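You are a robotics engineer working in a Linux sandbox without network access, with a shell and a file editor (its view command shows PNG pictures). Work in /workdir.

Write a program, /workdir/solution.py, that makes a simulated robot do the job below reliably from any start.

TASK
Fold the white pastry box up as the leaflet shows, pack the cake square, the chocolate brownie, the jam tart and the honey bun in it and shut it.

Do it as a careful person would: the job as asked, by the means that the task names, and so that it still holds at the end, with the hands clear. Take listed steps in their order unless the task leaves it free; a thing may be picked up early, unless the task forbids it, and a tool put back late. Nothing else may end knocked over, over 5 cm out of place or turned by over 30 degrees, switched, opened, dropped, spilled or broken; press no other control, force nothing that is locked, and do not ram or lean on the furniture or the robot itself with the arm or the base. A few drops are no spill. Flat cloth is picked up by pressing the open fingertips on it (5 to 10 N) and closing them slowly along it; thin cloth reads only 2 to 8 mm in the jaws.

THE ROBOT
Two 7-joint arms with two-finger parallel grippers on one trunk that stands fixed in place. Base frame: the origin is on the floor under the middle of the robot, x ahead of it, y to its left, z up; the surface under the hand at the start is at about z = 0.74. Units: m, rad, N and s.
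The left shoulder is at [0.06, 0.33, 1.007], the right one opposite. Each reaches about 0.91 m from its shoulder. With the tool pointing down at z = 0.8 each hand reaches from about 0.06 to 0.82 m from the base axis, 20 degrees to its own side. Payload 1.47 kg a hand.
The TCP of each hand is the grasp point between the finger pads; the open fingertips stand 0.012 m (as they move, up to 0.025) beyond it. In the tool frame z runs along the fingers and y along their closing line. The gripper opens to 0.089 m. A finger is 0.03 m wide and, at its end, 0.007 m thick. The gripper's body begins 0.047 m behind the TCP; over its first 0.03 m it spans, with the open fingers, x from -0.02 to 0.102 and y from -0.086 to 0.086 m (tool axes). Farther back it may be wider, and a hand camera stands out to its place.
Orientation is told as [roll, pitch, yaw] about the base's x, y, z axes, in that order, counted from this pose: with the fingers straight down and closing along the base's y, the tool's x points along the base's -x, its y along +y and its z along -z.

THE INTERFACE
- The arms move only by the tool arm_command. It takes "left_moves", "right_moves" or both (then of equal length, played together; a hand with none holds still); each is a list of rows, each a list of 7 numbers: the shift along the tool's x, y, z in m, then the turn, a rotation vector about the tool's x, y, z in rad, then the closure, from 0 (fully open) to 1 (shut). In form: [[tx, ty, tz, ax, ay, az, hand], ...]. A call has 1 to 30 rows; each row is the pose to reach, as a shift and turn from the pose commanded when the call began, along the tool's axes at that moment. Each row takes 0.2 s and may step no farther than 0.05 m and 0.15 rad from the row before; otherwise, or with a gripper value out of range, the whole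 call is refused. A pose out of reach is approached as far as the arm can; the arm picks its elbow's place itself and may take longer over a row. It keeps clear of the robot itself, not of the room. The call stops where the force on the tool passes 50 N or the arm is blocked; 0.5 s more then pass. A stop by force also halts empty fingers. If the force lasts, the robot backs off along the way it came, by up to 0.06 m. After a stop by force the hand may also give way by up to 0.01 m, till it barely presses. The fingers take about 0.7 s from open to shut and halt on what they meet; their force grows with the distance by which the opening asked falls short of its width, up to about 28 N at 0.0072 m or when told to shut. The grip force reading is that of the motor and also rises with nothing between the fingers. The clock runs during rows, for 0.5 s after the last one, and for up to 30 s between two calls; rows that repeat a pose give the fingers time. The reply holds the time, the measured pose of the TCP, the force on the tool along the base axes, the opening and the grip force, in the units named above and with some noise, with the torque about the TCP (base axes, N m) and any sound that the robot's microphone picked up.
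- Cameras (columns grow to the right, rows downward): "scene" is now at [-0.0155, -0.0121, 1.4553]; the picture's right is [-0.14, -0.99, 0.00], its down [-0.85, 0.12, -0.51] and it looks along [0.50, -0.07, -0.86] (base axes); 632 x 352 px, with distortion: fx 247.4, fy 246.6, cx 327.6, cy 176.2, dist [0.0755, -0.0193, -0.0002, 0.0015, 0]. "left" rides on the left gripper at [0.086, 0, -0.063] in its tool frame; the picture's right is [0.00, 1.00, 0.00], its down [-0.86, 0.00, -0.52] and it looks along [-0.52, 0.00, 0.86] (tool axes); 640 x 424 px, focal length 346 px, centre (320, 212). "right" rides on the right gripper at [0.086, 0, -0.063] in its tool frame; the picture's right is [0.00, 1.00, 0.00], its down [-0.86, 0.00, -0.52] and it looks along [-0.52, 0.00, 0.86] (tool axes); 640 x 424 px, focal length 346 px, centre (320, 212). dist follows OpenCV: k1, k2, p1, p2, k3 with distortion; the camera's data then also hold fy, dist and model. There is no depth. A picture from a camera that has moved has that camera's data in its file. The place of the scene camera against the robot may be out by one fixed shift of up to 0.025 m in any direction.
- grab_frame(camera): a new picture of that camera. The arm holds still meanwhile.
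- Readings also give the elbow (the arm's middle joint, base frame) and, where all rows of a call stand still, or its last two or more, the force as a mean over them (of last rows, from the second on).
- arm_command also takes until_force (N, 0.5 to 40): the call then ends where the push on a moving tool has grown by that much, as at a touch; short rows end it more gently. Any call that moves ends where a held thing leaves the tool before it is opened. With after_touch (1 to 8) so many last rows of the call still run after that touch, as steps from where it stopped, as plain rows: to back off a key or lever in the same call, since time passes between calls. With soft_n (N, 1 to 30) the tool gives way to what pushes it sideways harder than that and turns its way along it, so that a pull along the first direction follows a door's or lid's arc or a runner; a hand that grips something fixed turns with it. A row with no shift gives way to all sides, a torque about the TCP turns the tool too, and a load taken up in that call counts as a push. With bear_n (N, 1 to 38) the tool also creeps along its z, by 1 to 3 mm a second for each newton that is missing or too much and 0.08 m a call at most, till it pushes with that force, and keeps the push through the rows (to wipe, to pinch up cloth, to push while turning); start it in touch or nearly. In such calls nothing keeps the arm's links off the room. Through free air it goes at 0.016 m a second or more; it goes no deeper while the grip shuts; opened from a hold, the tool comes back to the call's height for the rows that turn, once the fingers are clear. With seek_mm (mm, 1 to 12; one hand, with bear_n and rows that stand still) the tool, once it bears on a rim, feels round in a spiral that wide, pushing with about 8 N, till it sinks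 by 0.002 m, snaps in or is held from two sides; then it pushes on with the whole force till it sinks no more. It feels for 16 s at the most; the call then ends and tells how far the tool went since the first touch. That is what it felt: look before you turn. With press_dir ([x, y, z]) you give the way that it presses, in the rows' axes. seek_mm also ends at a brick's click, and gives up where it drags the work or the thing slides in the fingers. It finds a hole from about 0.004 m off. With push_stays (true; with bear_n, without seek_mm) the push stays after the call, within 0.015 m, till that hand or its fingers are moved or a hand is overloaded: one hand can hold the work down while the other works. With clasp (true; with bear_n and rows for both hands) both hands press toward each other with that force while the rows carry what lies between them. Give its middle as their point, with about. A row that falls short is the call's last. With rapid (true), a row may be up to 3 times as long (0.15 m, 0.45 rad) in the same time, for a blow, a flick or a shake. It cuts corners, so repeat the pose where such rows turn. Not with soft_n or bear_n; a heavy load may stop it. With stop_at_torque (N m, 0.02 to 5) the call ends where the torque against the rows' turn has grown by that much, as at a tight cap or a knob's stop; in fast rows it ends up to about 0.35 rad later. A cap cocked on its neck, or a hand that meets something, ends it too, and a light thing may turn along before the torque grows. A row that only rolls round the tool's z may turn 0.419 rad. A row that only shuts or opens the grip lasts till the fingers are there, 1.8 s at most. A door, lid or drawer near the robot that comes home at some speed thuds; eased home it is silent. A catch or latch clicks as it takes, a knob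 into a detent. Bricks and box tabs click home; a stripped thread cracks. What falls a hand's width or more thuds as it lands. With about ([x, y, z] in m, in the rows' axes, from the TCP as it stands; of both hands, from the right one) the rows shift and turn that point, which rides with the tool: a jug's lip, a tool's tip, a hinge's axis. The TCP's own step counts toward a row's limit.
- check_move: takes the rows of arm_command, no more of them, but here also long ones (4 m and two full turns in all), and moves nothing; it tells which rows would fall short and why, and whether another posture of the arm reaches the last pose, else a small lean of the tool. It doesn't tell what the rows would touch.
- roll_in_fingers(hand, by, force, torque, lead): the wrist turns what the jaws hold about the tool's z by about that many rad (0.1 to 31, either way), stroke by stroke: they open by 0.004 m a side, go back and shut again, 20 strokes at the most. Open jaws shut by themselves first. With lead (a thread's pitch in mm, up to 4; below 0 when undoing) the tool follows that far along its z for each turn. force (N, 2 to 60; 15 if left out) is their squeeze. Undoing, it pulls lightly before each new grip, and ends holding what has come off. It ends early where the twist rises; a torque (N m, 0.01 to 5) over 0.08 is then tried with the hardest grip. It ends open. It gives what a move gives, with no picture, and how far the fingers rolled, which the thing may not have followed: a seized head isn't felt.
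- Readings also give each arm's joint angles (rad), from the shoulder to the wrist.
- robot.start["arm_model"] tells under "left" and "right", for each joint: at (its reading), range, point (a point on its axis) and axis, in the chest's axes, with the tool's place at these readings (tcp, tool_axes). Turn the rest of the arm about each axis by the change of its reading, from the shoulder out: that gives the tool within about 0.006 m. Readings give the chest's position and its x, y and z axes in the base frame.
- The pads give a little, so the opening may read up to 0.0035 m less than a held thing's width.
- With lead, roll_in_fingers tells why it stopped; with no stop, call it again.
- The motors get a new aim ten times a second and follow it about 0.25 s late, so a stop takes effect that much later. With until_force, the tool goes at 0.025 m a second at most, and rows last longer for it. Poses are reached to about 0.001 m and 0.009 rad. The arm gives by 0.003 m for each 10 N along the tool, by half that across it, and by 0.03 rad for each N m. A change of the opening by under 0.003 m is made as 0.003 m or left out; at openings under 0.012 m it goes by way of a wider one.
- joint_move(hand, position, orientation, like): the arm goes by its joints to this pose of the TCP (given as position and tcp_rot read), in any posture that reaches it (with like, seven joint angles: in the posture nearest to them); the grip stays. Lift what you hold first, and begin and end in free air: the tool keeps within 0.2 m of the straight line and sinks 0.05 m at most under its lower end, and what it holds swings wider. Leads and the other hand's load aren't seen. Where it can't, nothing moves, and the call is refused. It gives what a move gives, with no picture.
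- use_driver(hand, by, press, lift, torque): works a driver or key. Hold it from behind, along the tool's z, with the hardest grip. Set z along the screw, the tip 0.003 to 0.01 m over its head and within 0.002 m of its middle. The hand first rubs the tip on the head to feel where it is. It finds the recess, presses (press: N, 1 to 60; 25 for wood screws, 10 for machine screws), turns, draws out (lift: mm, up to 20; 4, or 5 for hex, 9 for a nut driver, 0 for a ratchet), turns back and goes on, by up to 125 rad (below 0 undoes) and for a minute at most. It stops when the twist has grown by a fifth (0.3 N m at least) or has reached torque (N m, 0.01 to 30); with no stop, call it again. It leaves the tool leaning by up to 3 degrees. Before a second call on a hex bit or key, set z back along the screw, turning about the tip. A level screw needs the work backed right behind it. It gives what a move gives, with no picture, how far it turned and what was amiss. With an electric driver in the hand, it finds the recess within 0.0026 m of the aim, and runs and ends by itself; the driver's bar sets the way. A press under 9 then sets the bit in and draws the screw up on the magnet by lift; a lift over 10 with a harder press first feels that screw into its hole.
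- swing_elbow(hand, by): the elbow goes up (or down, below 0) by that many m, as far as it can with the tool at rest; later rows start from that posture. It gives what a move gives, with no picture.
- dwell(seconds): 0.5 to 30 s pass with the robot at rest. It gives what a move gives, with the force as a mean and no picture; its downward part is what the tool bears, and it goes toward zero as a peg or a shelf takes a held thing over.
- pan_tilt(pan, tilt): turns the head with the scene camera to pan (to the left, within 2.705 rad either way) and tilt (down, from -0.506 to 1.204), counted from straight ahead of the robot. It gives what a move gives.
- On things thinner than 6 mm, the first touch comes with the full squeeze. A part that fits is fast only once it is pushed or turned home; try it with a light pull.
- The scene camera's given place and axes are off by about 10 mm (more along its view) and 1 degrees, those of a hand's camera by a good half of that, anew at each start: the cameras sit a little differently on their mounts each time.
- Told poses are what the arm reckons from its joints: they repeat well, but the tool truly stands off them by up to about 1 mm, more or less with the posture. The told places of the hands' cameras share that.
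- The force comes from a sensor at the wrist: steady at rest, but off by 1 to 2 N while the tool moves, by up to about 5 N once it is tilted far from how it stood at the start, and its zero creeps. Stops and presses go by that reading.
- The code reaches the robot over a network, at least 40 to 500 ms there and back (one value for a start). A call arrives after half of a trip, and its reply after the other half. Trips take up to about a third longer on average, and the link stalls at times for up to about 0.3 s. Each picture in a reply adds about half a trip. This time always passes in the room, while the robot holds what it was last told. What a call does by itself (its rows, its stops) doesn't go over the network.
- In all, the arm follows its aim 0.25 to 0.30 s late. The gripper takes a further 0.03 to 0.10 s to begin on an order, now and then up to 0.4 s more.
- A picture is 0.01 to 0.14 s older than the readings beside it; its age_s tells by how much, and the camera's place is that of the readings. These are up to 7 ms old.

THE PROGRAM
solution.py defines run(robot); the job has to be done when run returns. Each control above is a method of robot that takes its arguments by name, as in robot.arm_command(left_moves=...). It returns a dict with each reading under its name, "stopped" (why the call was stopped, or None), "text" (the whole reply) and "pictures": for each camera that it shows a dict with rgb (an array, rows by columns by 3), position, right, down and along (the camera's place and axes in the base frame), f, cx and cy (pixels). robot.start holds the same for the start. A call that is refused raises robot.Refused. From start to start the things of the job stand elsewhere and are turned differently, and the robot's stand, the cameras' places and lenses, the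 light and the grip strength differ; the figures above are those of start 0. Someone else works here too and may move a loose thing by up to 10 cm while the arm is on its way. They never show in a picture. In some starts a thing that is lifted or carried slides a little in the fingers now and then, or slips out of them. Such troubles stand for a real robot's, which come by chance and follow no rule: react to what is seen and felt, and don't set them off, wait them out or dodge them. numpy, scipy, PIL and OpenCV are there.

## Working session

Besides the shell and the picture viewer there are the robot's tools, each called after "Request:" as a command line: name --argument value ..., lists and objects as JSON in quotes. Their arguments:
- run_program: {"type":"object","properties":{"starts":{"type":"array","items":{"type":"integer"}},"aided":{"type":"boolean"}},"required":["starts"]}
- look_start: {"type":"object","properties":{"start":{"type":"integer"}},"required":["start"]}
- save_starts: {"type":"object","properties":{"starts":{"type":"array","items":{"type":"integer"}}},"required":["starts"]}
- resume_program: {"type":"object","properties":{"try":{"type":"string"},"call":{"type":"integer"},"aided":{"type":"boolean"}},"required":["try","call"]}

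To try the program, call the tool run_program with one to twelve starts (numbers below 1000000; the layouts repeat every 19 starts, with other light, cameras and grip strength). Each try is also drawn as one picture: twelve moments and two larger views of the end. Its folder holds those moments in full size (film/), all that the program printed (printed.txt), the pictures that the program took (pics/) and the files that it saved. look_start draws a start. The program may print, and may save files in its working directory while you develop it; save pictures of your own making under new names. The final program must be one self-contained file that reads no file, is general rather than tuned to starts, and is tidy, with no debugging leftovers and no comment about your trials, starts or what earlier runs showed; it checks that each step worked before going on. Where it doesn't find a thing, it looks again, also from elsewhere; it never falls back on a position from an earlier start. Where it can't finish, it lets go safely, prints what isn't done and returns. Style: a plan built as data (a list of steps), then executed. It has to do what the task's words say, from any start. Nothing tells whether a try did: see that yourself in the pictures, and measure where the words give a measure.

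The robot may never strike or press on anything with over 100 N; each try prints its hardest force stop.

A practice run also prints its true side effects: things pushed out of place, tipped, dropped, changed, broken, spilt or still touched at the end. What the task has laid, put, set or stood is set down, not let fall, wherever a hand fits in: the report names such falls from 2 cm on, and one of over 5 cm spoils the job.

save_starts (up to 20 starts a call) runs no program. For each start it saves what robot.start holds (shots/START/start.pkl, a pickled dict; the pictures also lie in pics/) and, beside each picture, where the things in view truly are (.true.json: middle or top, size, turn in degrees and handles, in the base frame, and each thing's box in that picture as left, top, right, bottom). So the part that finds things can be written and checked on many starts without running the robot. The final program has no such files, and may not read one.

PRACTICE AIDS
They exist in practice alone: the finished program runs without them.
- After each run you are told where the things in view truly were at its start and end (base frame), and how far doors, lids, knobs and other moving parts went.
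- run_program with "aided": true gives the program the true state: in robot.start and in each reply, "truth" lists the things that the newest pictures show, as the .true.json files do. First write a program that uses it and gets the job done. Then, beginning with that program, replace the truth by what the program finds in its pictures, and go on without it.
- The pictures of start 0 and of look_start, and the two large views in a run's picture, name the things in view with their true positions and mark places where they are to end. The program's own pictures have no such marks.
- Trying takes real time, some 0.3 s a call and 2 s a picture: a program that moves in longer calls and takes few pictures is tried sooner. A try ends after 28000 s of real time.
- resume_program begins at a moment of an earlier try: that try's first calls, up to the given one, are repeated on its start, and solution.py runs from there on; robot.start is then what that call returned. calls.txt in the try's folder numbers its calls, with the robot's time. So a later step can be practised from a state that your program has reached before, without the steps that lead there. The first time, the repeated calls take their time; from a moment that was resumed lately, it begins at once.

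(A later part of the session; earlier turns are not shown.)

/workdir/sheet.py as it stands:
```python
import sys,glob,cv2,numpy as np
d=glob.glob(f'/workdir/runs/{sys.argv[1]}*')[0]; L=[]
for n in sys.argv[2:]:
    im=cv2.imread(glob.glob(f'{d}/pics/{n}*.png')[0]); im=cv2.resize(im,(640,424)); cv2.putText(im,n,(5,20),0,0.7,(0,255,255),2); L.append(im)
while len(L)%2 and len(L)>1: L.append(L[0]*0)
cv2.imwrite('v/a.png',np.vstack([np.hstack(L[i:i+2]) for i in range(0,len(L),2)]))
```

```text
truly, at the start (base frame, m): white pastry box middle [0.439, -0.166, 0.741], turned 164.0 degrees; cake square middle [0.362, 0.241, 0.752], turned 145.0 degrees; white pastry box inside top [0.439, -0.167, 0.743], turned 164.0 degrees; chocolate brownie middle [0.438, 0.163, 0.751], turned -160.0 degrees; jam tart middle [0.544, 0.113, 0.75], turned -88.0 degrees; honey bun middle [0.319, 0.035, 0.752], turned 121.0 degrees; folded yellow t-shirt middle [0.41, 0.401, 0.77], turned -89.0 degrees; t-shirt leaflet middle [0.739, 0.3, 0.873], turned -90.0 degrees; folded pink t-shirt middle [0.416, 0.407, 0.75], turned -91.0 degrees; white pastry box inner wall middle [0.486, -0.006, 0.741], turned to 0.0 degrees (shut 90.0, open 0.0); white pastry box front wall middle [0.47, -0.059, 0.741], turned to -0.0 degrees (shut 90.0, open 0.0); white pastry box right side middle [0.337, -0.136, 0.741], turned to 0.0 degrees (shut 90.0, open 0.0); white pastry box left side middle [0.541, -0.195, 0.741], turned to 0.0 degrees (shut 90.0, open 0.0); white pastry box back wall middle [0.408, -0.272, 0.741], turned to -0.0 degrees (shut 90.0, open 0.0); white pastry box wall top middle [0.478, -0.032, 0.741], turned to -0.0 degrees (shut 90.0, open 0.0); white pastry box right front ear middle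 [0.369, -0.028, 0.741], turned to -0.0 degrees (shut 90.0, open 0.0)
truly, at the end (base frame, m): white pastry box inside top [0.419, 0.003, 0.743], turned 180.0 degrees; white pastry box lid middle [0.419, -0.003, 0.789], turned to 93.3 degrees (shut 90.0, open 0.0); white pastry box wall top middle [0.42, 0.088, 0.791], turned to 90.4 degrees (shut 90.0, open 0.0); white pastry box inner wall middle [0.42, 0.084, 0.766], turned to 88.8 degrees (shut 90.0, open 0.0); white pastry box front wall middle [0.42, 0.091, 0.766], turned to 89.4 degrees (shut 90.0, open 0.0); white pastry box right lid wing middle [0.343, 0.0, 0.77], turned to 91.6 degrees (shut 90.0, open 0.0); white pastry box left lid wing middle [0.496, 0.0, 0.77], turned to 91.6 degrees (shut 90.0, open 0.0); white pastry box right side middle [0.339, 0.004, 0.766], turned to 91.3 degrees (shut 90.0, open 0.0); white pastry box left side middle [0.501, 0.004, 0.766], turned to 90.4 degrees (shut 90.0, open 0.0); white pastry box back wall middle [0.419, -0.083, 0.766], turned to 87.5 degrees (shut 90.0, open 0.0); box leaflet middle [0.702, -0.24, 0.873], turned -86.0 degrees; folded yellow t-shirt middle [0.41, 0.401, 0.77], turned -89.0 degrees; folded pink t-shirt middle [0.416, 0.407, 0.75], turned -91.0 degrees; t-shirt leaflet middle [0.739, 0.3, 0.873], turned -90.0 degrees
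truly, parts that move: white pastry box inner wall turns from 90 (shut) to 0 (open) degrees: 0 at the start, 0 to 109.9 on the way, 88.8 at the end; white pastry box front wall turns from 90 (shut) to 0 (open) degrees: -0 at the start, -0 to 92 on the way, 89.4 at the end; white pastry box right side turns from 90 (shut) to 0 (open) degrees: 0 at the start, 0 to 137.4 on the way, 91.3 at the end; white pastry box left side turns from 90 (shut) to 0 (open) degrees: 0 at the start, 0 to 142.2 on the way, 90.4 at the end; white pastry box back wall turns from 90 (shut) to 0 (open) degrees: -0 at the start, -0 to 90.9 on the way, 87.5 at the end; white pastry box wall top turns from 90 (shut) to 0 (open) degrees: -0 at the start, -0 to 98.4 on the way, 90.4 at the end; white pastry box right front ear turns from 90 (shut) to 0 (open) degrees: -0 at the start, -3.7 to 172 on the way, 89.6 at the end; white pastry box lid turns from 90 (shut) to 0 (open) degrees: 0 at the start, -2 to 93.3 on the way, 93.3 at the end

start 116: the program ran to its end; ended at 588 s after 280 calls; force stops 0; side effects: none; picture: runs/082_start116/film.png
truly, at the start (base frame, m): white pastry box middle [0.454, -0.206, 0.741], turned 171.0 degrees; cake square middle [0.641, 0.042, 0.752], turned 146.0 degrees; white pastry box inside top [0.454, -0.208, 0.743], turned 171.0 degrees; chocolate brownie middle [0.492, 0.086, 0.751], turned 179.0 degrees; jam tart middle [0.361, 0.242, 0.75], turned -45.0 degrees; honey bun middle [0.342, 0.079, 0.752], turned 29.0 degrees; white pastry box right side middle [0.35, -0.188, 0.741], turned to 0.0 degrees (shut 90.0, open 0.0); white pastry box back wall middle [0.436, -0.316, 0.741], turned to -0.0 degrees (shut 90.0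, open 0.0); white pastry box right back ear middle [0.332, -0.298, 0.741], turned to 0.0 degrees (shut 90.0, open 0.0); white pastry box front wall middle [0.473, -0.096, 0.741], turned to -0.0 degrees (shut 90.0, open 0.0); white pastry box right front ear middle [0.368, -0.077, 0.741], turned to -0.0 degrees (shut 90.0, open 0.0); white pastry box inner wall middle [0.482, -0.041, 0.741], turned to 0.0 degrees (shut 90.0, open 0.0); white pastry box left side middle [0.559, -0.223, 0.741], turned to 0.0 degrees (shut 90.0, open 0.0); white pastry box wall top middle [0.477, -0.069, 0.741], turned to -0.0 degrees (shut 90.0, open 0.0); white pastry box left back ear middle [0.541, -0.333, 0.741], turned to 0.0 degrees (shut 90.0, open 0.0); box leaflet middle [0.696, -0.241, 0.873], turned -95.0 degrees
truly, at the end (base frame, m): white pastry box inside top [0.419, 0.003, 0.743], turned -180.0 degrees; white pastry box lid middle [0.419, -0.003, 0.79], turned to 93.2 degrees (shut 90.0, open 0.0); white pastry box wall top middle [0.419, 0.088, 0.791], turned to 89.5 degrees (shut 90.0, open 0.0); white pastry box lid flap middle [0.419, 0.08, 0.769], turned to 86.5 degrees (shut 90.0, open 0.0); white pastry box inner wall middle [0.419, 0.084, 0.766], turned to 89.7 degrees (shut 90.0, open 0.0); white pastry box front wall middle [0.419, 0.091, 0.766], turned to 89.4 degrees (shut 90.0, open 0.0); white pastry box left lid wing middle [0.496, 0.0, 0.771], turned to 91.2 degrees (shut 90.0, open 0.0); white pastry box right lid wing middle [0.343, 0.0, 0.771], turned to 91.3 degrees (shut 90.0, open 0.0); white pastry box left side middle [0.501, 0.004, 0.766], turned to 90.5 degrees (shut 90.0, open 0.0); white pastry box right side middle [0.338, 0.004, 0.766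], turned to 91.1 degrees (shut 90.0, open 0.0); white pastry box back wall middle [0.419, -0.083, 0.766], turned to 87.5 degrees (shut 90.0, open 0.0); box leaflet middle [0.696, -0.241, 0.873], turned -95.0 degrees; folded yellow t-shirt middle [0.41, 0.401, 0.77], turned -89.0 degrees; folded pink t-shirt middle [0.416, 0.407, 0.75], turned -91.0 degrees; t-shirt leaflet middle [0.739, 0.3, 0.873], turned -90.0 degrees
truly, parts that move: white pastry box right side turns from 90 (shut) to 0 (open) degrees: 0 at the start, 0 to 137.3 on the way, 91.1 at the end; white pastry box back wall turns from 90 (shut) to 0 (open) degrees: -0 at the start, -0.7 to 91.1 on the way, 87.5 at the end; white pastry box right back ear turns from 90 (shut) to 0 (open) degrees: 0 at the start, -5.4 to 172 on the way, 89.5 at the end; white pastry box front wall turns from 90 (shut) to 0 (open) degrees: -0 at the start, -0 to 92.8 on the way, 89.4 at the end; white pastry box right front ear turns from 90 (shut) to 0 (open) degrees: -0 at the start, -3.6 to 172 on the way, 89.6 at the end; white pastry box inner wall turns from 90 (shut) to 0 (open) degrees: 0 at the start, 0 to 110.2 on the way, 89.7 at the end; white pastry box left side turns from 90 (shut) to 0 (open) degrees: 0 at the start, 0 to 141.1 on the way, 90.5 at the end; white pastry box wall top turns from 90 (shut) to 0 (open) degrees: -0 at the start, -0 to 98.4 on the way, 89.5 at the end

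start 117: the program ran to its end; ended at 618 s after 313 calls; force stops 0; side effects: none; picture: runs/082_start117/film.png
truly, at the start (base frame, m): white pastry box middle [0.426, -0.116, 0.741], turned 166.0 degrees; cake square middle [0.445, 0.227, 0.752], turned 149.0 degrees; white pastry box inside top [0.426, -0.118, 0.743], turned 166.0 degrees; chocolate brownie middle [0.33, 0.243, 0.751], turned -156.0 degrees; jam tart middle [0.348, 0.153, 0.75], turned -22.0 degrees; honey bun middle [0.578, 0.165, 0.752], turned 25.0 degrees; white pastry box front wall middle [0.453, -0.008, 0.741], turned to -0.0 degrees (shut 90.0, open 0.0); white pastry box left side middle [0.53, -0.141, 0.741], turned to 0.0 degrees (shut 90.0, open 0.0); white pastry box wall top middle [0.459, 0.019, 0.741], turned to -0.0 degrees (shut 90.0, open 0.0); white pastry box left front ear middle [0.556, -0.032, 0.741], turned to -0.0 degrees (shut 90.0, open 0.0); white pastry box right side middle [0.323, -0.091, 0.741], turned to 0.0 degrees (shut 90.0, open 0.0); white pastry box back wall middle [0.4, -0.224, 0.741], turned to -0.0 degrees (shut 90.0, open 0.0); white pastry box inner wall middle [0.466, 0.046, 0.741], turned to 0.0 degrees (shut 90.0, open 0.0); white pastry box right front ear middle [0.35, 0.018, 0.741], turned to -0.0 degrees (shut 90.0, open 0.0); white pastry box left back ear middle [0.503, -0.249, 0.741], turned to 0.0 degrees (shut 90.0, open 0.0); box leaflet middle [0.691, -0.234, 0.873], turned -93.0 degrees
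truly, at the end (base frame, m): white pastry box inside top [0.422, 0.003, 0.743], turned -180.0 degrees; white pastry box wall top middle [0.421, 0.088, 0.791], turned to 89.7 degrees (shut 90.0, open 0.0); white pastry box lid middle [0.422, -0.002, 0.79], turned to 93.2 degrees (shut 90.0, open 0.0); white pastry box lid flap middle [0.421, 0.08, 0.769], turned to 86.5 degrees (shut 90.0, open 0.0); white pastry box inner wall middle [0.421, 0.085, 0.766], turned to 89.5 degrees (shut 90.0, open 0.0); white pastry box front wall middle [0.421, 0.092, 0.766], turned to 89.4 degrees (shut 90.0, open 0.0); white pastry box right lid wing middle [0.345, 0.0, 0.77], turned to 91.0 degrees (shut 90.0, open 0.0); white pastry box left lid wing middle [0.499, 0.001, 0.771], turned to 90.8 degrees (shut 90.0, open 0.0); white pastry box right side middle [0.341, 0.004, 0.766], turned to 91.0 degrees (shut 90.0, open 0.0); white pastry box left side middle [0.504, 0.005, 0.766], turned to 89.9 degrees (shut 90.0, open 0.0); white pastry box back wall middle [0.423, -0.083, 0.766], turned to 87.5 degrees (shut 90.0, open 0.0); box leaflet middle [0.691, -0.234, 0.873], turned -93.0 degrees
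truly, parts that move: white pastry box front wall turns from 90 (shut) to 0 (open) degrees: -0 at the start, -0 to 94.5 on the way, 89.4 at the end; white pastry box left side turns from 90 (shut) to 0 (open) degrees: 0 at the start, 0 to 141 on the way, 89.9 at the end; white pastry box wall top turns from 90 (shut) to 0 (open) degrees: -0 at the start, -0 to 97.6 on the way, 89.7 at the end; white pastry box left front ear turns from 90 (shut) to 0 (open) degrees: -0 at the start, -13.4 to 172 on the way, 89.6 at the end; white pastry box right side turns from 90 (shut) to 0 (open) degrees: 0 at the start, 0 to 137.1 on the way, 91 at the end; white pastry box back wall turns from 90 (shut) to 0 (open) degrees: -0 at the start, -0 to 91.4 on the way, 87.5 at the end; white pastry box inner wall turns from 90 (shut) to 0 (open) degrees: 0 at the start, -0.3 to 110.5 on the way, 89.5 at the end; white pastry box right front ear turns from 90 (shut) to 0 (open) degrees: -0 at the start, -3.4 to 172 on the way, 89.6 at the end

start 118: the program ran to its end; ended at 687 s after 281 calls; force stops 1, the hardest at 50 N; side effects: none; picture: runs/082_start118/film.png
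truly, at the start (base frame, m): white pastry box middle [0.393, -0.148, 0.741], turned 168.0 degrees; cake square middle [0.411, 0.146, 0.752], turned -46.0 degrees; white pastry box inside top [0.393, -0.15, 0.743], turned 168.0 degrees; chocolate brownie middle [0.524, 0.178, 0.751], turned -121.0 degrees; jam tart middle [0.329, 0.177, 0.75], turned 116.0 degrees; honey bun middle [0.257, 0.083, 0.752], turned 36.0 degrees; box leaflet middle [0.66, -0.187, 0.873], turned -91.0 degrees; white pastry box left back ear middle [0.473, -0.279, 0.741], turned to 0.0 degrees (shut 90.0, open 0.0); white pastry box left side middle [0.497, -0.171, 0.741], turned to 0.0 degrees (shut 90.0, open 0.0); t-shirt leaflet middle [0.689, 0.35, 0.873], turned -90.0 degrees; white pastry box left lid wing middle [0.44, -0.384, 0.741], turned to 0.0 degrees (shut 90.0, open 0.0); white pastry box left front ear middle [0.521, -0.061, 0.741], turned to -0.0 degrees (shut 90.0, open 0.0); white pastry box back wall middle [0.369, -0.257, 0.741], turned to -0.0 degrees (shut 90.0, open 0.0); folded yellow t-shirt middle [0.36, 0.451, 0.77], turned -89.0 degrees; white pastry box inner wall middle [0.429, 0.015, 0.741], turned to 0.0 degrees (shut 90.0, open 0.0); folded pink t-shirt middle [0.366, 0.457, 0.75], turned -91.0 degrees
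truly, at the end (base frame, m): white pastry box inside top [0.421, 0.003, 0.743], turned -180.0 degrees; white pastry box wall top middle [0.421, 0.088, 0.791], turned to 90.1 degrees (shut 90.0, open 0.0); white pastry box lid middle [0.421, -0.002, 0.789], turned to 93.2 degrees (shut 90.0, open 0.0); white pastry box lid flap middle [0.421, 0.08, 0.768], turned to 86.5 degrees (shut 90.0, open 0.0); white pastry box inner wall middle [0.421, 0.084, 0.766], turned to 89.1 degrees (shut 90.0, open 0.0); white pastry box front wall middle [0.421, 0.092, 0.766], turned to 89.4 degrees (shut 90.0, open 0.0); white pastry box left lid wing middle [0.497, 0.001, 0.77], turned to 92.3 degrees (shut 90.0, open 0.0); white pastry box right lid wing middle [0.345, 0.001, 0.77], turned to 92.6 degrees (shut 90.0, open 0.0); white pastry box right side middle [0.34, 0.005, 0.766], turned to 91.2 degrees (shut 90.0, open 0.0); white pastry box left side middle [0.503, 0.005, 0.766], turned to 90.1 degrees (shut 90.0, open 0.0); white pastry box back wall middle [0.421, -0.083, 0.766], turned to 87.5 degrees (shut 90.0, open 0.0); box leaflet middle [0.66, -0.187, 0.873], turned -91.0 degrees; t-shirt leaflet middle [0.689, 0.35, 0.873], turned -90.0 degrees
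truly, parts that move: white pastry box left back ear turns from 90 (shut) to 0 (open) degrees: 0 at the start, -13.6 to 172 on the way, 89.9 at the end; white pastry box left side turns from 90 (shut) to 0 (open) degrees: 0 at the start, 0 to 141.1 on the way, 90.1 at the end; white pastry box left lid wing turns from 90 (shut) to 0 (open) degrees: 0 at the start, 0 to 172 on the way, 92.3 at the end; white pastry box left front ear turns from 90 (shut) to 0 (open) degrees: -0 at the start, -13.6 to 172 on the way, 89.6 at the end; white pastry box back wall turns from 90 (shut) to 0 (open) degrees: -0 at the start, -0.8 to 91.1 on the way, 87.5 at the end; white pastry box inner wall turns from 90 (shut) to 0 (open) degrees: 0 at the start, 0 to 110.4 on the way, 89.1 at the end; white pastry box lid turns from 90 (shut) to 0 (open) degrees: 0 at the start, -3 to 93.2 on the way, 93.2 at the end; white pastry box right front ear turns from 90 (shut) to 0 (open) degrees: -0 at the start, -3.8 to 172 on the way, 89.6 at the end

start 119: the program ran to its end; ended at 591 s after 265 calls; force stops 0; side effects: none; picture: runs/082_start119/film.png
truly, at the start (base frame, m): white pastry box middle [0.375, -0.214, 0.741], turned 179.0 degrees; cake square middle [0.36, 0.121, 0.752], turned 99.0 degrees; white pastry box inside top [0.375, -0.215, 0.743], turned 179.0 degrees; chocolate brownie middle [0.517, 0.07, 0.751], turned -48.0 degrees; jam tart middle [0.524, 0.187, 0.75], turned -27.0 degrees; honey bun middle [0.266, 0.071, 0.752], turned -99.0 degrees; box leaflet middle [0.656, -0.287, 0.873], turned -94.0 degrees; white pastry box left side middle [0.482, -0.216, 0.741], turned to 0.0 degrees (shut 90.0, open 0.0); white pastry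 box left front ear middle [0.483, -0.103, 0.741], turned to -0.0 degrees (shut 90.0, open 0.0); white pastry box left back ear middle [0.479, -0.326, 0.741], turned to 0.0 degrees (shut 90.0, open 0.0); white pastry box front wall middle [0.377, -0.102, 0.741], turned to -0.0 degrees (shut 90.0, open 0.0); white pastry box wall top middle [0.378, -0.074, 0.741], turned to -0.0 degrees (shut 90.0, open 0.0); white pastry box back wall middle [0.373, -0.325, 0.741], turned to -0.0 degrees (shut 90.0, open 0.0); folded yellow t-shirt middle [0.36, 0.351, 0.77], turned -89.0 degrees; white pastry box inner wall middle [0.378, -0.047, 0.741], turned to 0.0 degrees (shut 90.0, open 0.0); t-shirt leaflet middle [0.689, 0.25, 0.873], turned -90.0 degrees
truly, at the end (base frame, m): white pastry box inside top [0.42, 0.002, 0.743], turned 180.0 degrees; white pastry box wall top middle [0.42, 0.087, 0.791], turned to 89.1 degrees (shut 90.0, open 0.0); white pastry box lid middle [0.42, -0.004, 0.79], turned to 92.9 degrees (shut 90.0, open 0.0); white pastry box lid flap middle [0.42, 0.079, 0.769], turned to 86.7 degrees (shut 90.0, open 0.0); white pastry box inner wall middle [0.42, 0.083, 0.766], turned to 90.1 degrees (shut 90.0, open 0.0); white pastry box front wall middle [0.42, 0.09, 0.766], turned to 89.4 degrees (shut 90.0, open 0.0); white pastry box right lid wing middle [0.343, 0.0, 0.771], turned to 91.3 degrees (shut 90.0, open 0.0); white pastry box left lid wing middle [0.497, -0.001, 0.771], turned to 91.2 degrees (shut 90.0, open 0.0); white pastry box right side middle [0.339, 0.004, 0.766], turned to 91.1 degrees (shut 90.0, open 0.0); white pastry box left side middle [0.502, 0.003, 0.766], turned to 90.0 degrees (shut 90.0, open 0.0); white pastry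 box back wall middle [0.42, -0.084, 0.766], turned to 87.4 degrees (shut 90.0, open 0.0); box leaflet middle [0.656, -0.287, 0.873], turned -94.0 degrees; t-shirt leaflet middle [0.689, 0.25, 0.873], turned -90.0 degrees; folded yellow t-shirt middle [0.36, 0.351, 0.77], turned -89.0 degrees; folded pink t-shirt middle [0.366, 0.357, 0.75], turned -91.0 degrees
truly, parts that move: white pastry box left side turns from 90 (shut) to 0 (open) degrees: 0 at the start, 0 to 140.3 on the way, 90 at the end; white pastry box left front ear turns from 90 (shut) to 0 (open) degrees: -0 at the start, -11.9 to 172 on the way, 89.6 at the end; white pastry box left back ear turns from 90 (shut) to 0 (open) degrees: 0 at the start, -11.9 to 172 on the way, 89.4 at the end; white pastry box front wall turns from 90 (shut) to 0 (open) degrees: -0 at the start, -0 to 94.3 on the way, 89.4 at the end; white pastry box wall top turns from 90 (shut) to 0 (open) degrees: -0 at the start, -0 to 98.4 on the way, 89.1 at the end; white pastry box back wall turns from 90 (shut) to 0 (open) degrees: -0 at the start, -0 to 91.4 on the way, 87.4 at the end; white pastry box inner wall turns from 90 (shut) to 0 (open) degrees: 0 at the start, 0 to 110.5 on the way, 90.1 at the end; white pastry box lid turns from 90 (shut) to 0 (open) degrees: 0 at the start, -2.4 to 92.9 on the way, 92.9 at the end

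start 120: the program ran to its end; ended at 611 s after 276 calls; force stops 0; side effects: none; picture: runs/082_start120/film.png
truly, at the start (base frame, m): white pastry box middle [0.318, -0.004, 0.741], turned 175.0 degrees; cake square middle [0.493, 0.188, 0.752], turned -11.0 degrees; white pastry box inside top [0.318, -0.005, 0.743], turned 175.0 degrees; chocolate brownie middle [0.542, 0.287, 0.751], turned 87.0 degrees; jam tart middle [0.471, 0.282, 0.75], turned -1.0 degrees; honey bun middle [0.364, 0.293, 0.752], turned -9.0 degrees; folded yellow t-shirt middle [0.36, 0.501, 0.77], turned -89.0 degrees; folded pink t-shirt middle [0.366, 0.506, 0.75], turned -91.0 degrees; box leaflet middle [0.599, -0.194, 0.873], turned -98.0 degrees; white pastry box left side middle [0.424, -0.014, 0.741], turned to -0.0 degrees (shut 90.0, open 0.0); white pastry box left back ear middle [0.413, -0.124, 0.741], turned to 0.0 degrees (shut 90.0, open 0.0); white pastry box left front ear middle [0.434, 0.098, 0.741], turned to -0.0 degrees (shut 90.0, open 0.0); white pastry box back wall middle [0.307, -0.114, 0.741], turned to -0.0 degrees (shut 90.0, open 0.0); white pastry box front wall middle [0.328, 0.107, 0.741], turned to -0.0 degrees (shut 90.0, open 0.0); t-shirt leaflet middle [0.689, 0.4, 0.873], turned -90.0 degrees; white pastry box wall top middle [0.331, 0.135, 0.741], turned to -0.0 degrees (shut 90.0, open 0.0)
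truly, at the end (base frame, m): white pastry box inside top [0.371, 0.002, 0.743], turned 180.0 degrees; white pastry box wall top middle [0.371, 0.087, 0.791], turned to 90.5 degrees (shut 90.0, open 0.0); white pastry box lid middle [0.371, -0.004, 0.79], turned to 93.2 degrees (shut 90.0, open 0.0); white pastry box lid flap middle [0.371, 0.079, 0.769], turned to 86.5 degrees (shut 90.0, open 0.0); white pastry box inner wall middle [0.371, 0.083, 0.766], turned to 88.6 degrees (shut 90.0, open 0.0); white pastry box front wall middle [0.371, 0.09, 0.766], turned to 89.4 degrees (shut 90.0, open 0.0); white pastry box right lid wing middle [0.295, 0.0, 0.771], turned to 91.3 degrees (shut 90.0, open 0.0); white pastry box left lid wing middle [0.448, -0.001, 0.771], turned to 91.3 degrees (shut 90.0, open 0.0); white pastry box right side middle [0.29, 0.004, 0.766], turned to 91.4 degrees (shut 90.0, open 0.0); white pastry box left side middle [0.452, 0.003, 0.766], turned to 90.2 degrees (shut 90.0, open 0.0); white pastry box back wall middle [0.371, -0.084, 0.766], turned to 87.5 degrees (shut 90.0, open 0.0); box leaflet middle [0.602, -0.194, 0.873], turned -97.0 degrees
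truly, parts that move: white pastry box left side turns from 90 (shut) to 0 (open) degrees: -0 at the start, -0 to 140.1 on the way, 90.2 at the end; white pastry box left back ear turns from 90 (shut) to 0 (open) degrees: 0 at the start, -11.5 to 172 on the way, 89.4 at the end; white pastry box left front ear turns from 90 (shut) to 0 (open) degrees: -0 at the start, -11.5 to 172 on the way, 89.6 at the end; white pastry box back wall turns from 90 (shut) to 0 (open) degrees: -0 at the start, -0.4 to 90.9 on the way, 87.5 at the end; white pastry box front wall turns from 90 (shut) to 0 (open) degrees: -0 at the start, -0 to 94.9 on the way, 89.4 at the end; white pastry box wall top turns from 90 (shut) to 0 (open) degrees: -0 at the start, -0.1 to 98.4 on the way, 90.5 at the end; white pastry box inner wall turns from 90 (shut) to 0 (open) degrees: 0 at the start, -0.5 to 110.1 on the way, 88.6 at the end; white pastry box left lid wing turns from 90 (shut) to 0 (open) degrees: 0 at the start, 0 to 172 on the way, 91.3 at the end

start 121: the program ran to its end; ended at 602 s after 280 calls; force stops 0; side effects: none; picture: runs/082_start121/film.png
truly, at the start (base frame, m): white pastry box middle [0.52, -0.183, 0.741], turned 169.0 degrees; cake square middle [0.488, 0.128, 0.752], turned 4.0 degrees; white pastry box inside top [0.52, -0.185, 0.743], turned 169.0 degrees; chocolate brownie middle [0.372, 0.099, 0.751], turned -98.0 degrees; jam tart middle [0.594, 0.082, 0.75], turned 118.0 degrees; honey bun middle [0.348, -0.048, 0.752], turned 18.0 degrees; white pastry box right side middle [0.416, -0.163, 0.741], turned to 0.0 degrees (shut 90.0, open 0.0); white pastry box right back ear middle [0.395, -0.272, 0.741], turned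 to 0.0 degrees (shut 90.0, open 0.0); white pastry box back wall middle [0.499, -0.293, 0.741], turned to -0.0 degrees (shut 90.0, open 0.0); white pastry box right front ear middle [0.438, -0.053, 0.741], turned to -0.0 degrees (shut 90.0, open 0.0); white pastry box right lid wing middle [0.383, -0.381, 0.741], turned to 0.0 degrees (shut 90.0, open 0.0); white pastry box front wall middle [0.542, -0.074, 0.741], turned to -0.0 degrees (shut 90.0, open 0.0); folded yellow t-shirt middle [0.46, 0.351, 0.77], turned -89.0 degrees; white pastry box lid middle [0.478, -0.397, 0.741], turned to 0.0 degrees (shut 90.0, open 0.0); white pastry box wall top middle [0.547, -0.047, 0.741], turned to -0.0 degrees (shut 90.0, open 0.0); white pastry box left side middle [0.624, -0.204, 0.741], turned to 0.0 degrees (shut 90.0, open 0.0)
truly, at the end (base frame, m): white pastry box inside top [0.42, 0.004, 0.743], turned -180.0 degrees; white pastry box wall top middle [0.42, 0.089, 0.79], turned to 90.6 degrees (shut 90.0, open 0.0); white pastry box lid middle [0.42, -0.002, 0.79], turned to 93.0 degrees (shut 90.0, open 0.0); white pastry box lid flap middle [0.42, 0.08, 0.769], turned to 86.7 degrees (shut 90.0, open 0.0); white pastry box inner wall middle [0.42, 0.085, 0.766], turned to 88.6 degrees (shut 90.0, open 0.0); white pastry box front wall middle [0.42, 0.092, 0.766], turned to 89.4 degrees (shut 90.0, open 0.0); white pastry box right lid wing middle [0.344, 0.001, 0.771], turned to 91.1 degrees (shut 90.0, open 0.0); white pastry box left lid wing middle [0.497, 0.001, 0.771], turned to 91.3 degrees (shut 90.0, open 0.0); white pastry box right side middle [0.339, 0.005, 0.766], turned to 91.0 degrees (shut 90.0, open 0.0); white pastry box left side middle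 [0.502, 0.006, 0.766], turned to 90.4 degrees (shut 90.0, open 0.0); white pastry box back wall middle [0.421, -0.082, 0.766], turned to 87.4 degrees (shut 90.0, open 0.0); folded yellow t-shirt middle [0.46, 0.351, 0.77], turned -89.0 degrees; folded pink t-shirt middle [0.466, 0.357, 0.75], turned -91.0 degrees; box leaflet middle [0.749, -0.304, 0.873], turned -95.0 degrees; t-shirt leaflet middle [0.789, 0.25, 0.873], turned -90.0 degrees
truly, parts that move: white pastry box right side turns from 90 (shut) to 0 (open) degrees: 0 at the start, 0 to 137.1 on the way, 91 at the end; white pastry box right back ear turns from 90 (shut) to 0 (open) degrees: 0 at the start, -4.7 to 172 on the way, 89.5 at the end; white pastry box back wall turns from 90 (shut) to 0 (open) degrees: -0 at the start, -0 to 90.7 on the way, 87.4 at the end; white pastry box right front ear turns from 90 (shut) to 0 (open) degrees: -0 at the start, -3.4 to 172 on the way, 89.6 at the end; white pastry box right lid wing turns from 90 (shut) to 0 (open) degrees: 0 at the start, -0.3 to 172 on the way, 91.1 at the end; white pastry box front wall turns from 90 (shut) to 0 (open) degrees: -0 at the start, -0 to 92.9 on the way, 89.4 at the end; white pastry box lid turns from 90 (shut) to 0 (open) degrees: 0 at the start, -2.8 to 93 on the way, 93 at the end; white pastry box wall top turns from 90 (shut) to 0 (open) degrees: -0 at the start, -0 to 98.2 on the way, 90.6 at the end

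start 122: the program ran to its end; ended at 104 s after 67 calls; force stops 0; side effects: none; picture: runs/082_start122/film.png
truly, at the start (base frame, m): white pastry box middle [0.368, -0.248, 0.741], turned 177.0 degrees; cake square middle [0.525, 0.1, 0.752], turned 12.0 degrees; white pastry box inside top [0.368, -0.249, 0.743], turned 177.0 degrees; chocolate brownie middle [0.486, 0.001, 0.751], turned -114.0 degrees; jam tart middle [0.541, 0.197, 0.75], turned -64.0 degrees; honey bun middle [0.401, 0.108, 0.752], turned 76.0 degrees; white pastry box front wall middle [0.375, -0.137, 0.741], turned to -0.0 degrees (shut 90.0, open 0.0); white pastry box left front ear middle [0.481, -0.142, 0.741], turned to -0.0 degrees (shut 90.0, open 0.0); white pastry box left side middle [0.474, -0.254, 0.741], turned to 0.0 degrees (shut 90.0, open 0.0); white pastry box wall top middle [0.376, -0.109, 0.741], turned to -0.0 degrees (shut 90.0, open 0.0); white pastry box inner wall middle [0.378, -0.081, 0.741], turned to 0.0 degrees (shut 90.0, open 0.0); white pastry box right front ear middle [0.269, -0.129, 0.741], turned to -0.0 degrees (shut 90.0, open 0.0); white pastry box right side middle [0.262, -0.242, 0.741], turned to -0.0 degrees (shut 90.0, open 0.0); white pastry box back wall middle [0.361, -0.359, 0.741], turned to -0.0 degrees (shut 90.0, open 0.0); white pastry box left back ear middle [0.467, -0.365, 0.741], turned to 0.0 degrees (shut 90.0, open 0.0); folded yellow t-shirt middle [0.41, 0.351, 0.77], turned -89.0 degrees
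truly, at the end (base frame, m): white pastry box middle [0.314, -0.221, 0.742], turned -180.0 degrees; cake square middle [0.525, 0.1, 0.752], turned 12.0 degrees; white pastry box inside top [0.314, -0.223, 0.743], turned -180.0 degrees; chocolate brownie middle [0.486, 0.001, 0.751], turned -114.0 degrees; jam tart middle [0.541, 0.197, 0.75], turned -64.0 degrees; honey bun middle [0.401, 0.108, 0.752], turned 76.0 degrees; white pastry box front wall middle [0.314, -0.11, 0.742], turned to 0.0 degrees (shut 90.0, open 0.0); white pastry box back wall middle [0.314, -0.333, 0.742], turned to -0.0 degrees (shut 90.0, open 0.0); white pastry box wall top middle [0.314, -0.082, 0.742], turned to 0.0 degrees (shut 90.0, open 0.0); white pastry box lid middle [0.314, -0.439, 0.741], turned to 0.0 degrees (shut 90.0, open 0.0); white pastry box inner wall middle [0.314, -0.055, 0.742], turned to -0.0 degrees (shut 90.0, open 0.0); white pastry box left back ear middle [0.42, -0.332, 0.742], turned to 0.1 degrees (shut 90.0, open 0.0); white pastry box left front ear middle [0.42, -0.109, 0.742], turned to 0.0 degrees (shut 90.0, open 0.0); white pastry box left lid wing middle [0.41, -0.442, 0.742], turned to 0.0 degrees (shut 90.0, open 0.0); white pastry box right front ear middle [0.208, -0.109, 0.742], turned to 0.0 degrees (shut 90.0, open 0.0); white pastry box left side middle [0.42, -0.221, 0.742], turned to -0.0 degrees (shut 90.0, open 0.0)
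truly, parts that move: white pastry box front wall turns from 90 (shut) to 0 (open) degrees: -0 at the start, -0 to -0 on the way, 0 at the end; white pastry box left front ear turns from 90 (shut) to 0 (open) degrees: -0 at the start, -0 to -0 on the way, 0 at the end; white pastry box left side turns from 90 (shut) to 0 (open) degrees: 0 at the start, 0 to 0 on the way, -0 at the end; white pastry box wall top turns from 90 (shut) to 0 (open) degrees: -0 at the start, -0 to -0 on the way, 0 at the end; white pastry box inner wall turns from 90 (shut) to 0 (open) degrees: 0 at the start, 0 to 0 on the way, -0 at the end; white pastry box right front ear turns from 90 (shut) to 0 (open) degrees: -0 at the start, -0 to -0 on the way, 0 at the end; white pastry box right side turns from 90 (shut) to 0 (open) degrees: -0 at the start, -0 to -0 on the way, 0 at the end; white pastry box back wall turns from 90 (shut) to 0 (open) degrees: -0 at the start, -0 to -0 on the way, -0 at the end
Could not raise the near side: a pose was out of reach. Not done: raise the near side; raise the far side; fold the near back ear in; fold the far back ear in; fold the far front ear in; fold the near front ear in; crease the front wall; raise the front wall; roll the inner wall over the ears; raise the back wall; fold the lid's wings and flap; square the wings; pack the chocolate brownie; pack the honey bun; pack the jam tart; pack the cake square; slide the box to the middle; shut the lid

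start 123: the program ran to its end; ended at 609 s after 275 calls; force stops 0; side effects: none; picture: runs/082_start123/film.png
truly, at the start (base frame, m): white pastry box middle [0.443, -0.153, 0.741], turned 154.0 degrees; cake square middle [0.426, 0.114, 0.752], turned 160.0 degrees; white pastry box inside top [0.442, -0.154, 0.743], turned 154.0 degrees; chocolate brownie middle [0.449, 0.207, 0.751], turned 43.0 degrees; jam tart middle [0.313, 0.032, 0.75], turned 109.0 degrees; honey bun middle [0.332, 0.239, 0.752], turned 159.0 degrees; box leaflet middle [0.7, -0.208, 0.873], turned -93.0 degrees; white pastry box left side middle [0.538, -0.199, 0.741], turned to 0.0 degrees (shut 90.0, open 0.0); t-shirt leaflet middle [0.739, 0.3, 0.873], turned -90.0 degrees; white pastry box left front ear middle [0.587, -0.097, 0.741], turned to -0.0 degrees (shut 90.0, open 0.0); white pastry box left back ear middle [0.491, -0.299, 0.741], turned to 0.0 degrees (shut 90.0, open 0.0); folded yellow t-shirt middle [0.41, 0.401, 0.77], turned -89.0 degrees; folded pink t-shirt middle [0.416, 0.407, 0.75], turned -91.0 degrees; white pastry box front wall middle [0.49, -0.052, 0.741], turned to 0.0 degrees (shut 90.0, open 0.0); white pastry box back wall middle [0.395, -0.253, 0.741], turned to -0.0 degrees (shut 90.0, open 0.0); white pastry box wall top middle [0.502, -0.027, 0.741], turned to -0.0 degrees (shut 90.0, open 0.0)
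truly, at the end (base frame, m): white pastry box inside top [0.422, 0.0, 0.743], turned 180.0 degrees; white pastry box wall top middle [0.422, 0.086, 0.791], turned to 89.5 degrees (shut 90.0, open 0.0); white pastry box lid middle [0.422, -0.005, 0.79], turned to 93.1 degrees (shut 90.0, open 0.0); white pastry box inner wall middle [0.422, 0.082, 0.766], turned to 89.7 degrees (shut 90.0, open 0.0); white pastry box front wall middle [0.422, 0.089, 0.766], turned to 89.4 degrees (shut 90.0, open 0.0); white pastry box right lid wing middle [0.345, -0.002, 0.771], turned to 91.1 degrees (shut 90.0, open 0.0); white pastry box left lid wing middle [0.498, -0.002, 0.771], turned to 91.0 degrees (shut 90.0, open 0.0); white pastry box right side middle [0.341, 0.002, 0.766], turned to 91.4 degrees (shut 90.0, open 0.0); white pastry box left side middle [0.503, 0.002, 0.766], turned to 90.6 degrees (shut 90.0, open 0.0); white pastry box back wall middle [0.422, -0.086, 0.766], turned to 87.5 degrees (shut 90.0, open 0.0); box leaflet middle [0.7, -0.208, 0.873], turned -93.0 degrees; folded yellow t-shirt middle [0.41, 0.401, 0.77], turned -89.0 degrees; folded pink t-shirt middle [0.416, 0.407, 0.75], turned -91.0 degrees; t-shirt leaflet middle [0.739, 0.3, 0.873], turned -90.0 degrees
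truly, parts that move: white pastry box left side turns from 90 (shut) to 0 (open) degrees: 0 at the start, 0 to 139.9 on the way, 90.6 at the end; white pastry box left front ear turns from 90 (shut) to 0 (open) degrees: -0 at the start, -11 to 172 on the way, 89.6 at the end; white pastry box left back ear turns from 90 (shut) to 0 (open) degrees: 0 at the start, -11 to 172 on the way, 89.5 at the end; white pastry box front wall turns from 90 (shut) to 0 (open) degrees: 0 at the start, 0 to 92.1 on the way, 89.4 at the end; white pastry box back wall turns from 90 (shut) to 0 (open) degrees: -0 at the start, -0 to 90.8 on the way, 87.5 at the end; white pastry box wall top turns from 90 (shut) to 0 (open) degrees: -0 at the start, -0 to 98.3 on the way, 89.5 at the end; white pastry box left lid wing turns from 90 (shut) to 0 (open) degrees: 0 at the start, 0 to 172 on the way, 91 at the end; white pastry box right front ear turns from 90 (shut) to 0 (open) degrees: -0 at the start, -3.1 to 172 on the way, 89.6 at the end
```

```bash
cd /workdir; ls runs/082_start122/pics | grep png | head -16 | tr '\n' ' '; for s in 112 113 118; do echo; echo $s $(grep joint_move runs/082_start$s/calls.txt | tr '\n' ';'); done; sed -i 's/im=cv2.resize(im,(640,424))/im=cv2.resize(im,(560,371))/' sheet.py; python3 sheet.py 082_start122 $(ls runs/082_start122/pics | grep png | sed -n 5,10p | cut -c1-3)
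```

```text
000_left.png 000_right.png 000_scene.png 001_scene.png 005_left.png 006_right.png 008_left.png 009_right.png 012_left.png 013_right.png 015_left.png 018_left.png 020_left.png 021_right.png 029_left.png 030_right.png 
112 15 32.9 s joint_move;23 47.6 s joint_move;147 328.8 s joint_move;191 422.1 s joint_move;193 430.2 s joint_move;318 722.0 s joint_move;

113 15 34.2 s joint_move;73 152.1 s joint_move;147 332.5 s joint_move;191 468.9 s joint_move;272 627.7 s joint_move;

118 15 36.2 s joint_move;23 51.0 s joint_move;44 106.8 s joint_move;77 179.8 s joint_move;103 246.0 s joint_move;152 369.6 s joint_move;277 678.0 s joint_move;
```

View /workdir/v/a.png

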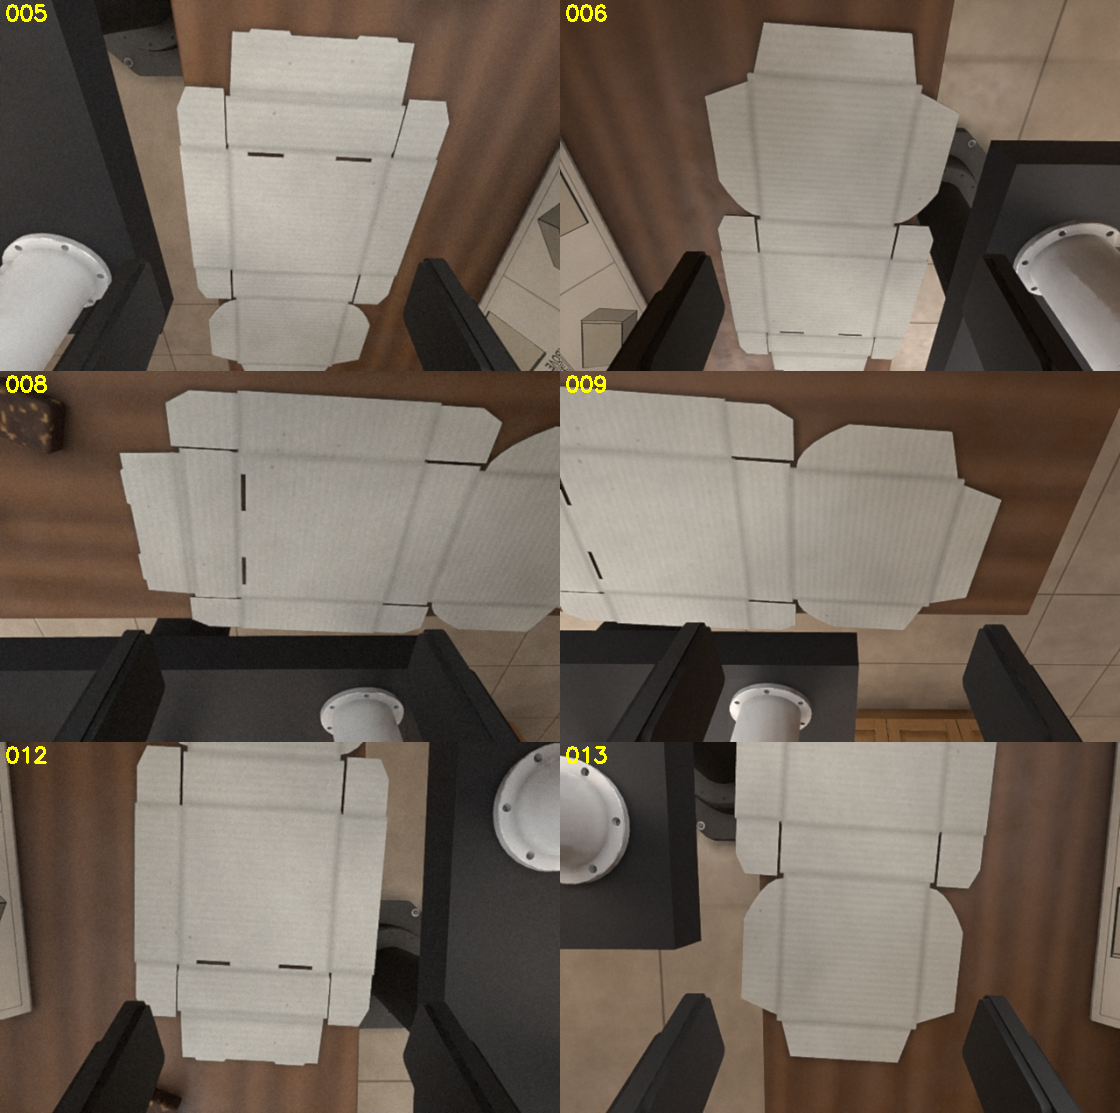

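```bash
cd /workdir && sed -n '/^class View/,/^def /p' src/b_vision.py
```

```text
class View:
    """A picture and its camera. `state` holds the corrections of the hand cameras' mounts."""

    def __init__(self, name, picture, hands):
        self.name, self.rgb, self.hands = name, picture["rgb"], hands
        self.told_place = 1000 * np.array(picture["position"]) - TABLE
        self.told_axes = np.array([picture["right"], picture["down"], picture["along"]], float)
        self.focal = np.array([picture["f"], picture.get("fy", picture["f"])])
        self.centre = np.array([picture["cx"], picture["cy"]]) - 0.5
        self.dist = np.array(picture.get("dist", np.zeros(5)), float)
        self.size = np.array(self.rgb.shape[1::-1])
        self.pale = np.log(self.rgb[:, :, 2].astype(np.float32) + 20)
        red, green, blue = np.moveaxis(np.log(self.rgb.astype(np.float32) + 10), 2, 0)
        self.tones = np.dstack([(red + green + blue) / 3, red - green, green - blue])
        self.slopes, self.free = {}, None

    def camera(self, state):
        fix = np.array([state.get((self.name, part), 0.0) for part in MOUNT])
        return self.told_place + fix[3:] @ self.told_axes, turn(fix[:3], 1) @ self.told_axes

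    def project(self, points, state):
        place, R = self.camera(state)
        c = (points - place) @ R.T
        p = c[..., :2] / np.maximum(c[..., 2:], 1)
        if self.dist.any():
            r2 = np.minimum((p * p).sum(axis=-1, keepdims=True), 2.5)
            p = p * (1 + r2 * (self.dist[0] + r2 * self.dist[1]))
        return p * self.focal + self.centre

    def rays(self, pixels, state):
        p = (pixels - self.centre) / self.focal
        if self.dist.any():
            p = cv2.undistortPoints(p.reshape(-1, 1, 2), np.eye(3), self.dist).reshape(p.shape)
        return unit(np.concatenate([p, np.ones_like(p[..., :1])], axis=-1) @ self.camera(state)[1])

    def on_level(self, pixels, z, state):
        place, rays = self.camera(state)[0], self.rays(np.asarray(pixels, float), state)
        return place + rays * ((z - place[2]) / rays[..., 2:])

    def shows(self, points, state):
        """Which points lie in the picture and are not hidden by a hand."""
        if self.free is None:
            place, R = self.camera(state)
            hidden = np.pad(np.zeros(self.size[::-1] - 2, np.uint8), 1, constant_values=1)
            for part in (part for pose in self.hands for part in hand_parts(pose)):
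                if ((part - place) @ R[2]).min() > 20:
                    cv2.fillConvexPoly(hidden, cv2.convexHull(self.project(part, state).astype(np.int32)), 1)
            self.free = cv2.dilate(hidden, np.ones((9, 9))) == 0
        pixels = np.clip(self.project(points, state), 0, self.size - 1).astype(int)
        return self.free[pixels[..., 1], pixels[..., 0]]

    def fall(self, pixels, normals, blur):
        """How steeply the picture darkens along the normals, scaled to the height of the step."""
        if blur not in self.slopes:
            smooth = cv2.GaussianBlur(self.pale, (0, 0), blur)
            self.slopes[blur] = np.dstack(np.gradient(smooth)[::-1]) * -2.5 * np.hypot(blur, 1.0)
        grid = pixels.reshape(-1, pixels.shape[-2], 2).astype(np.float32)
        slope = np.concatenate([cv2.remap(self.slopes[blur], grid[i:i + 30000], None, cv2.INTER_LINEAR)
                                for i in range(0, len(grid), 30000)])
        return (slope.reshape(pixels.shape) * normals).sum(axis=-1)


# ------------------------------------------------------------------- fitting the box's model

Rims = namedtuple("Rims", "index flat pixel normal")


def panels_hit(view, pixels, state, R, t):
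```

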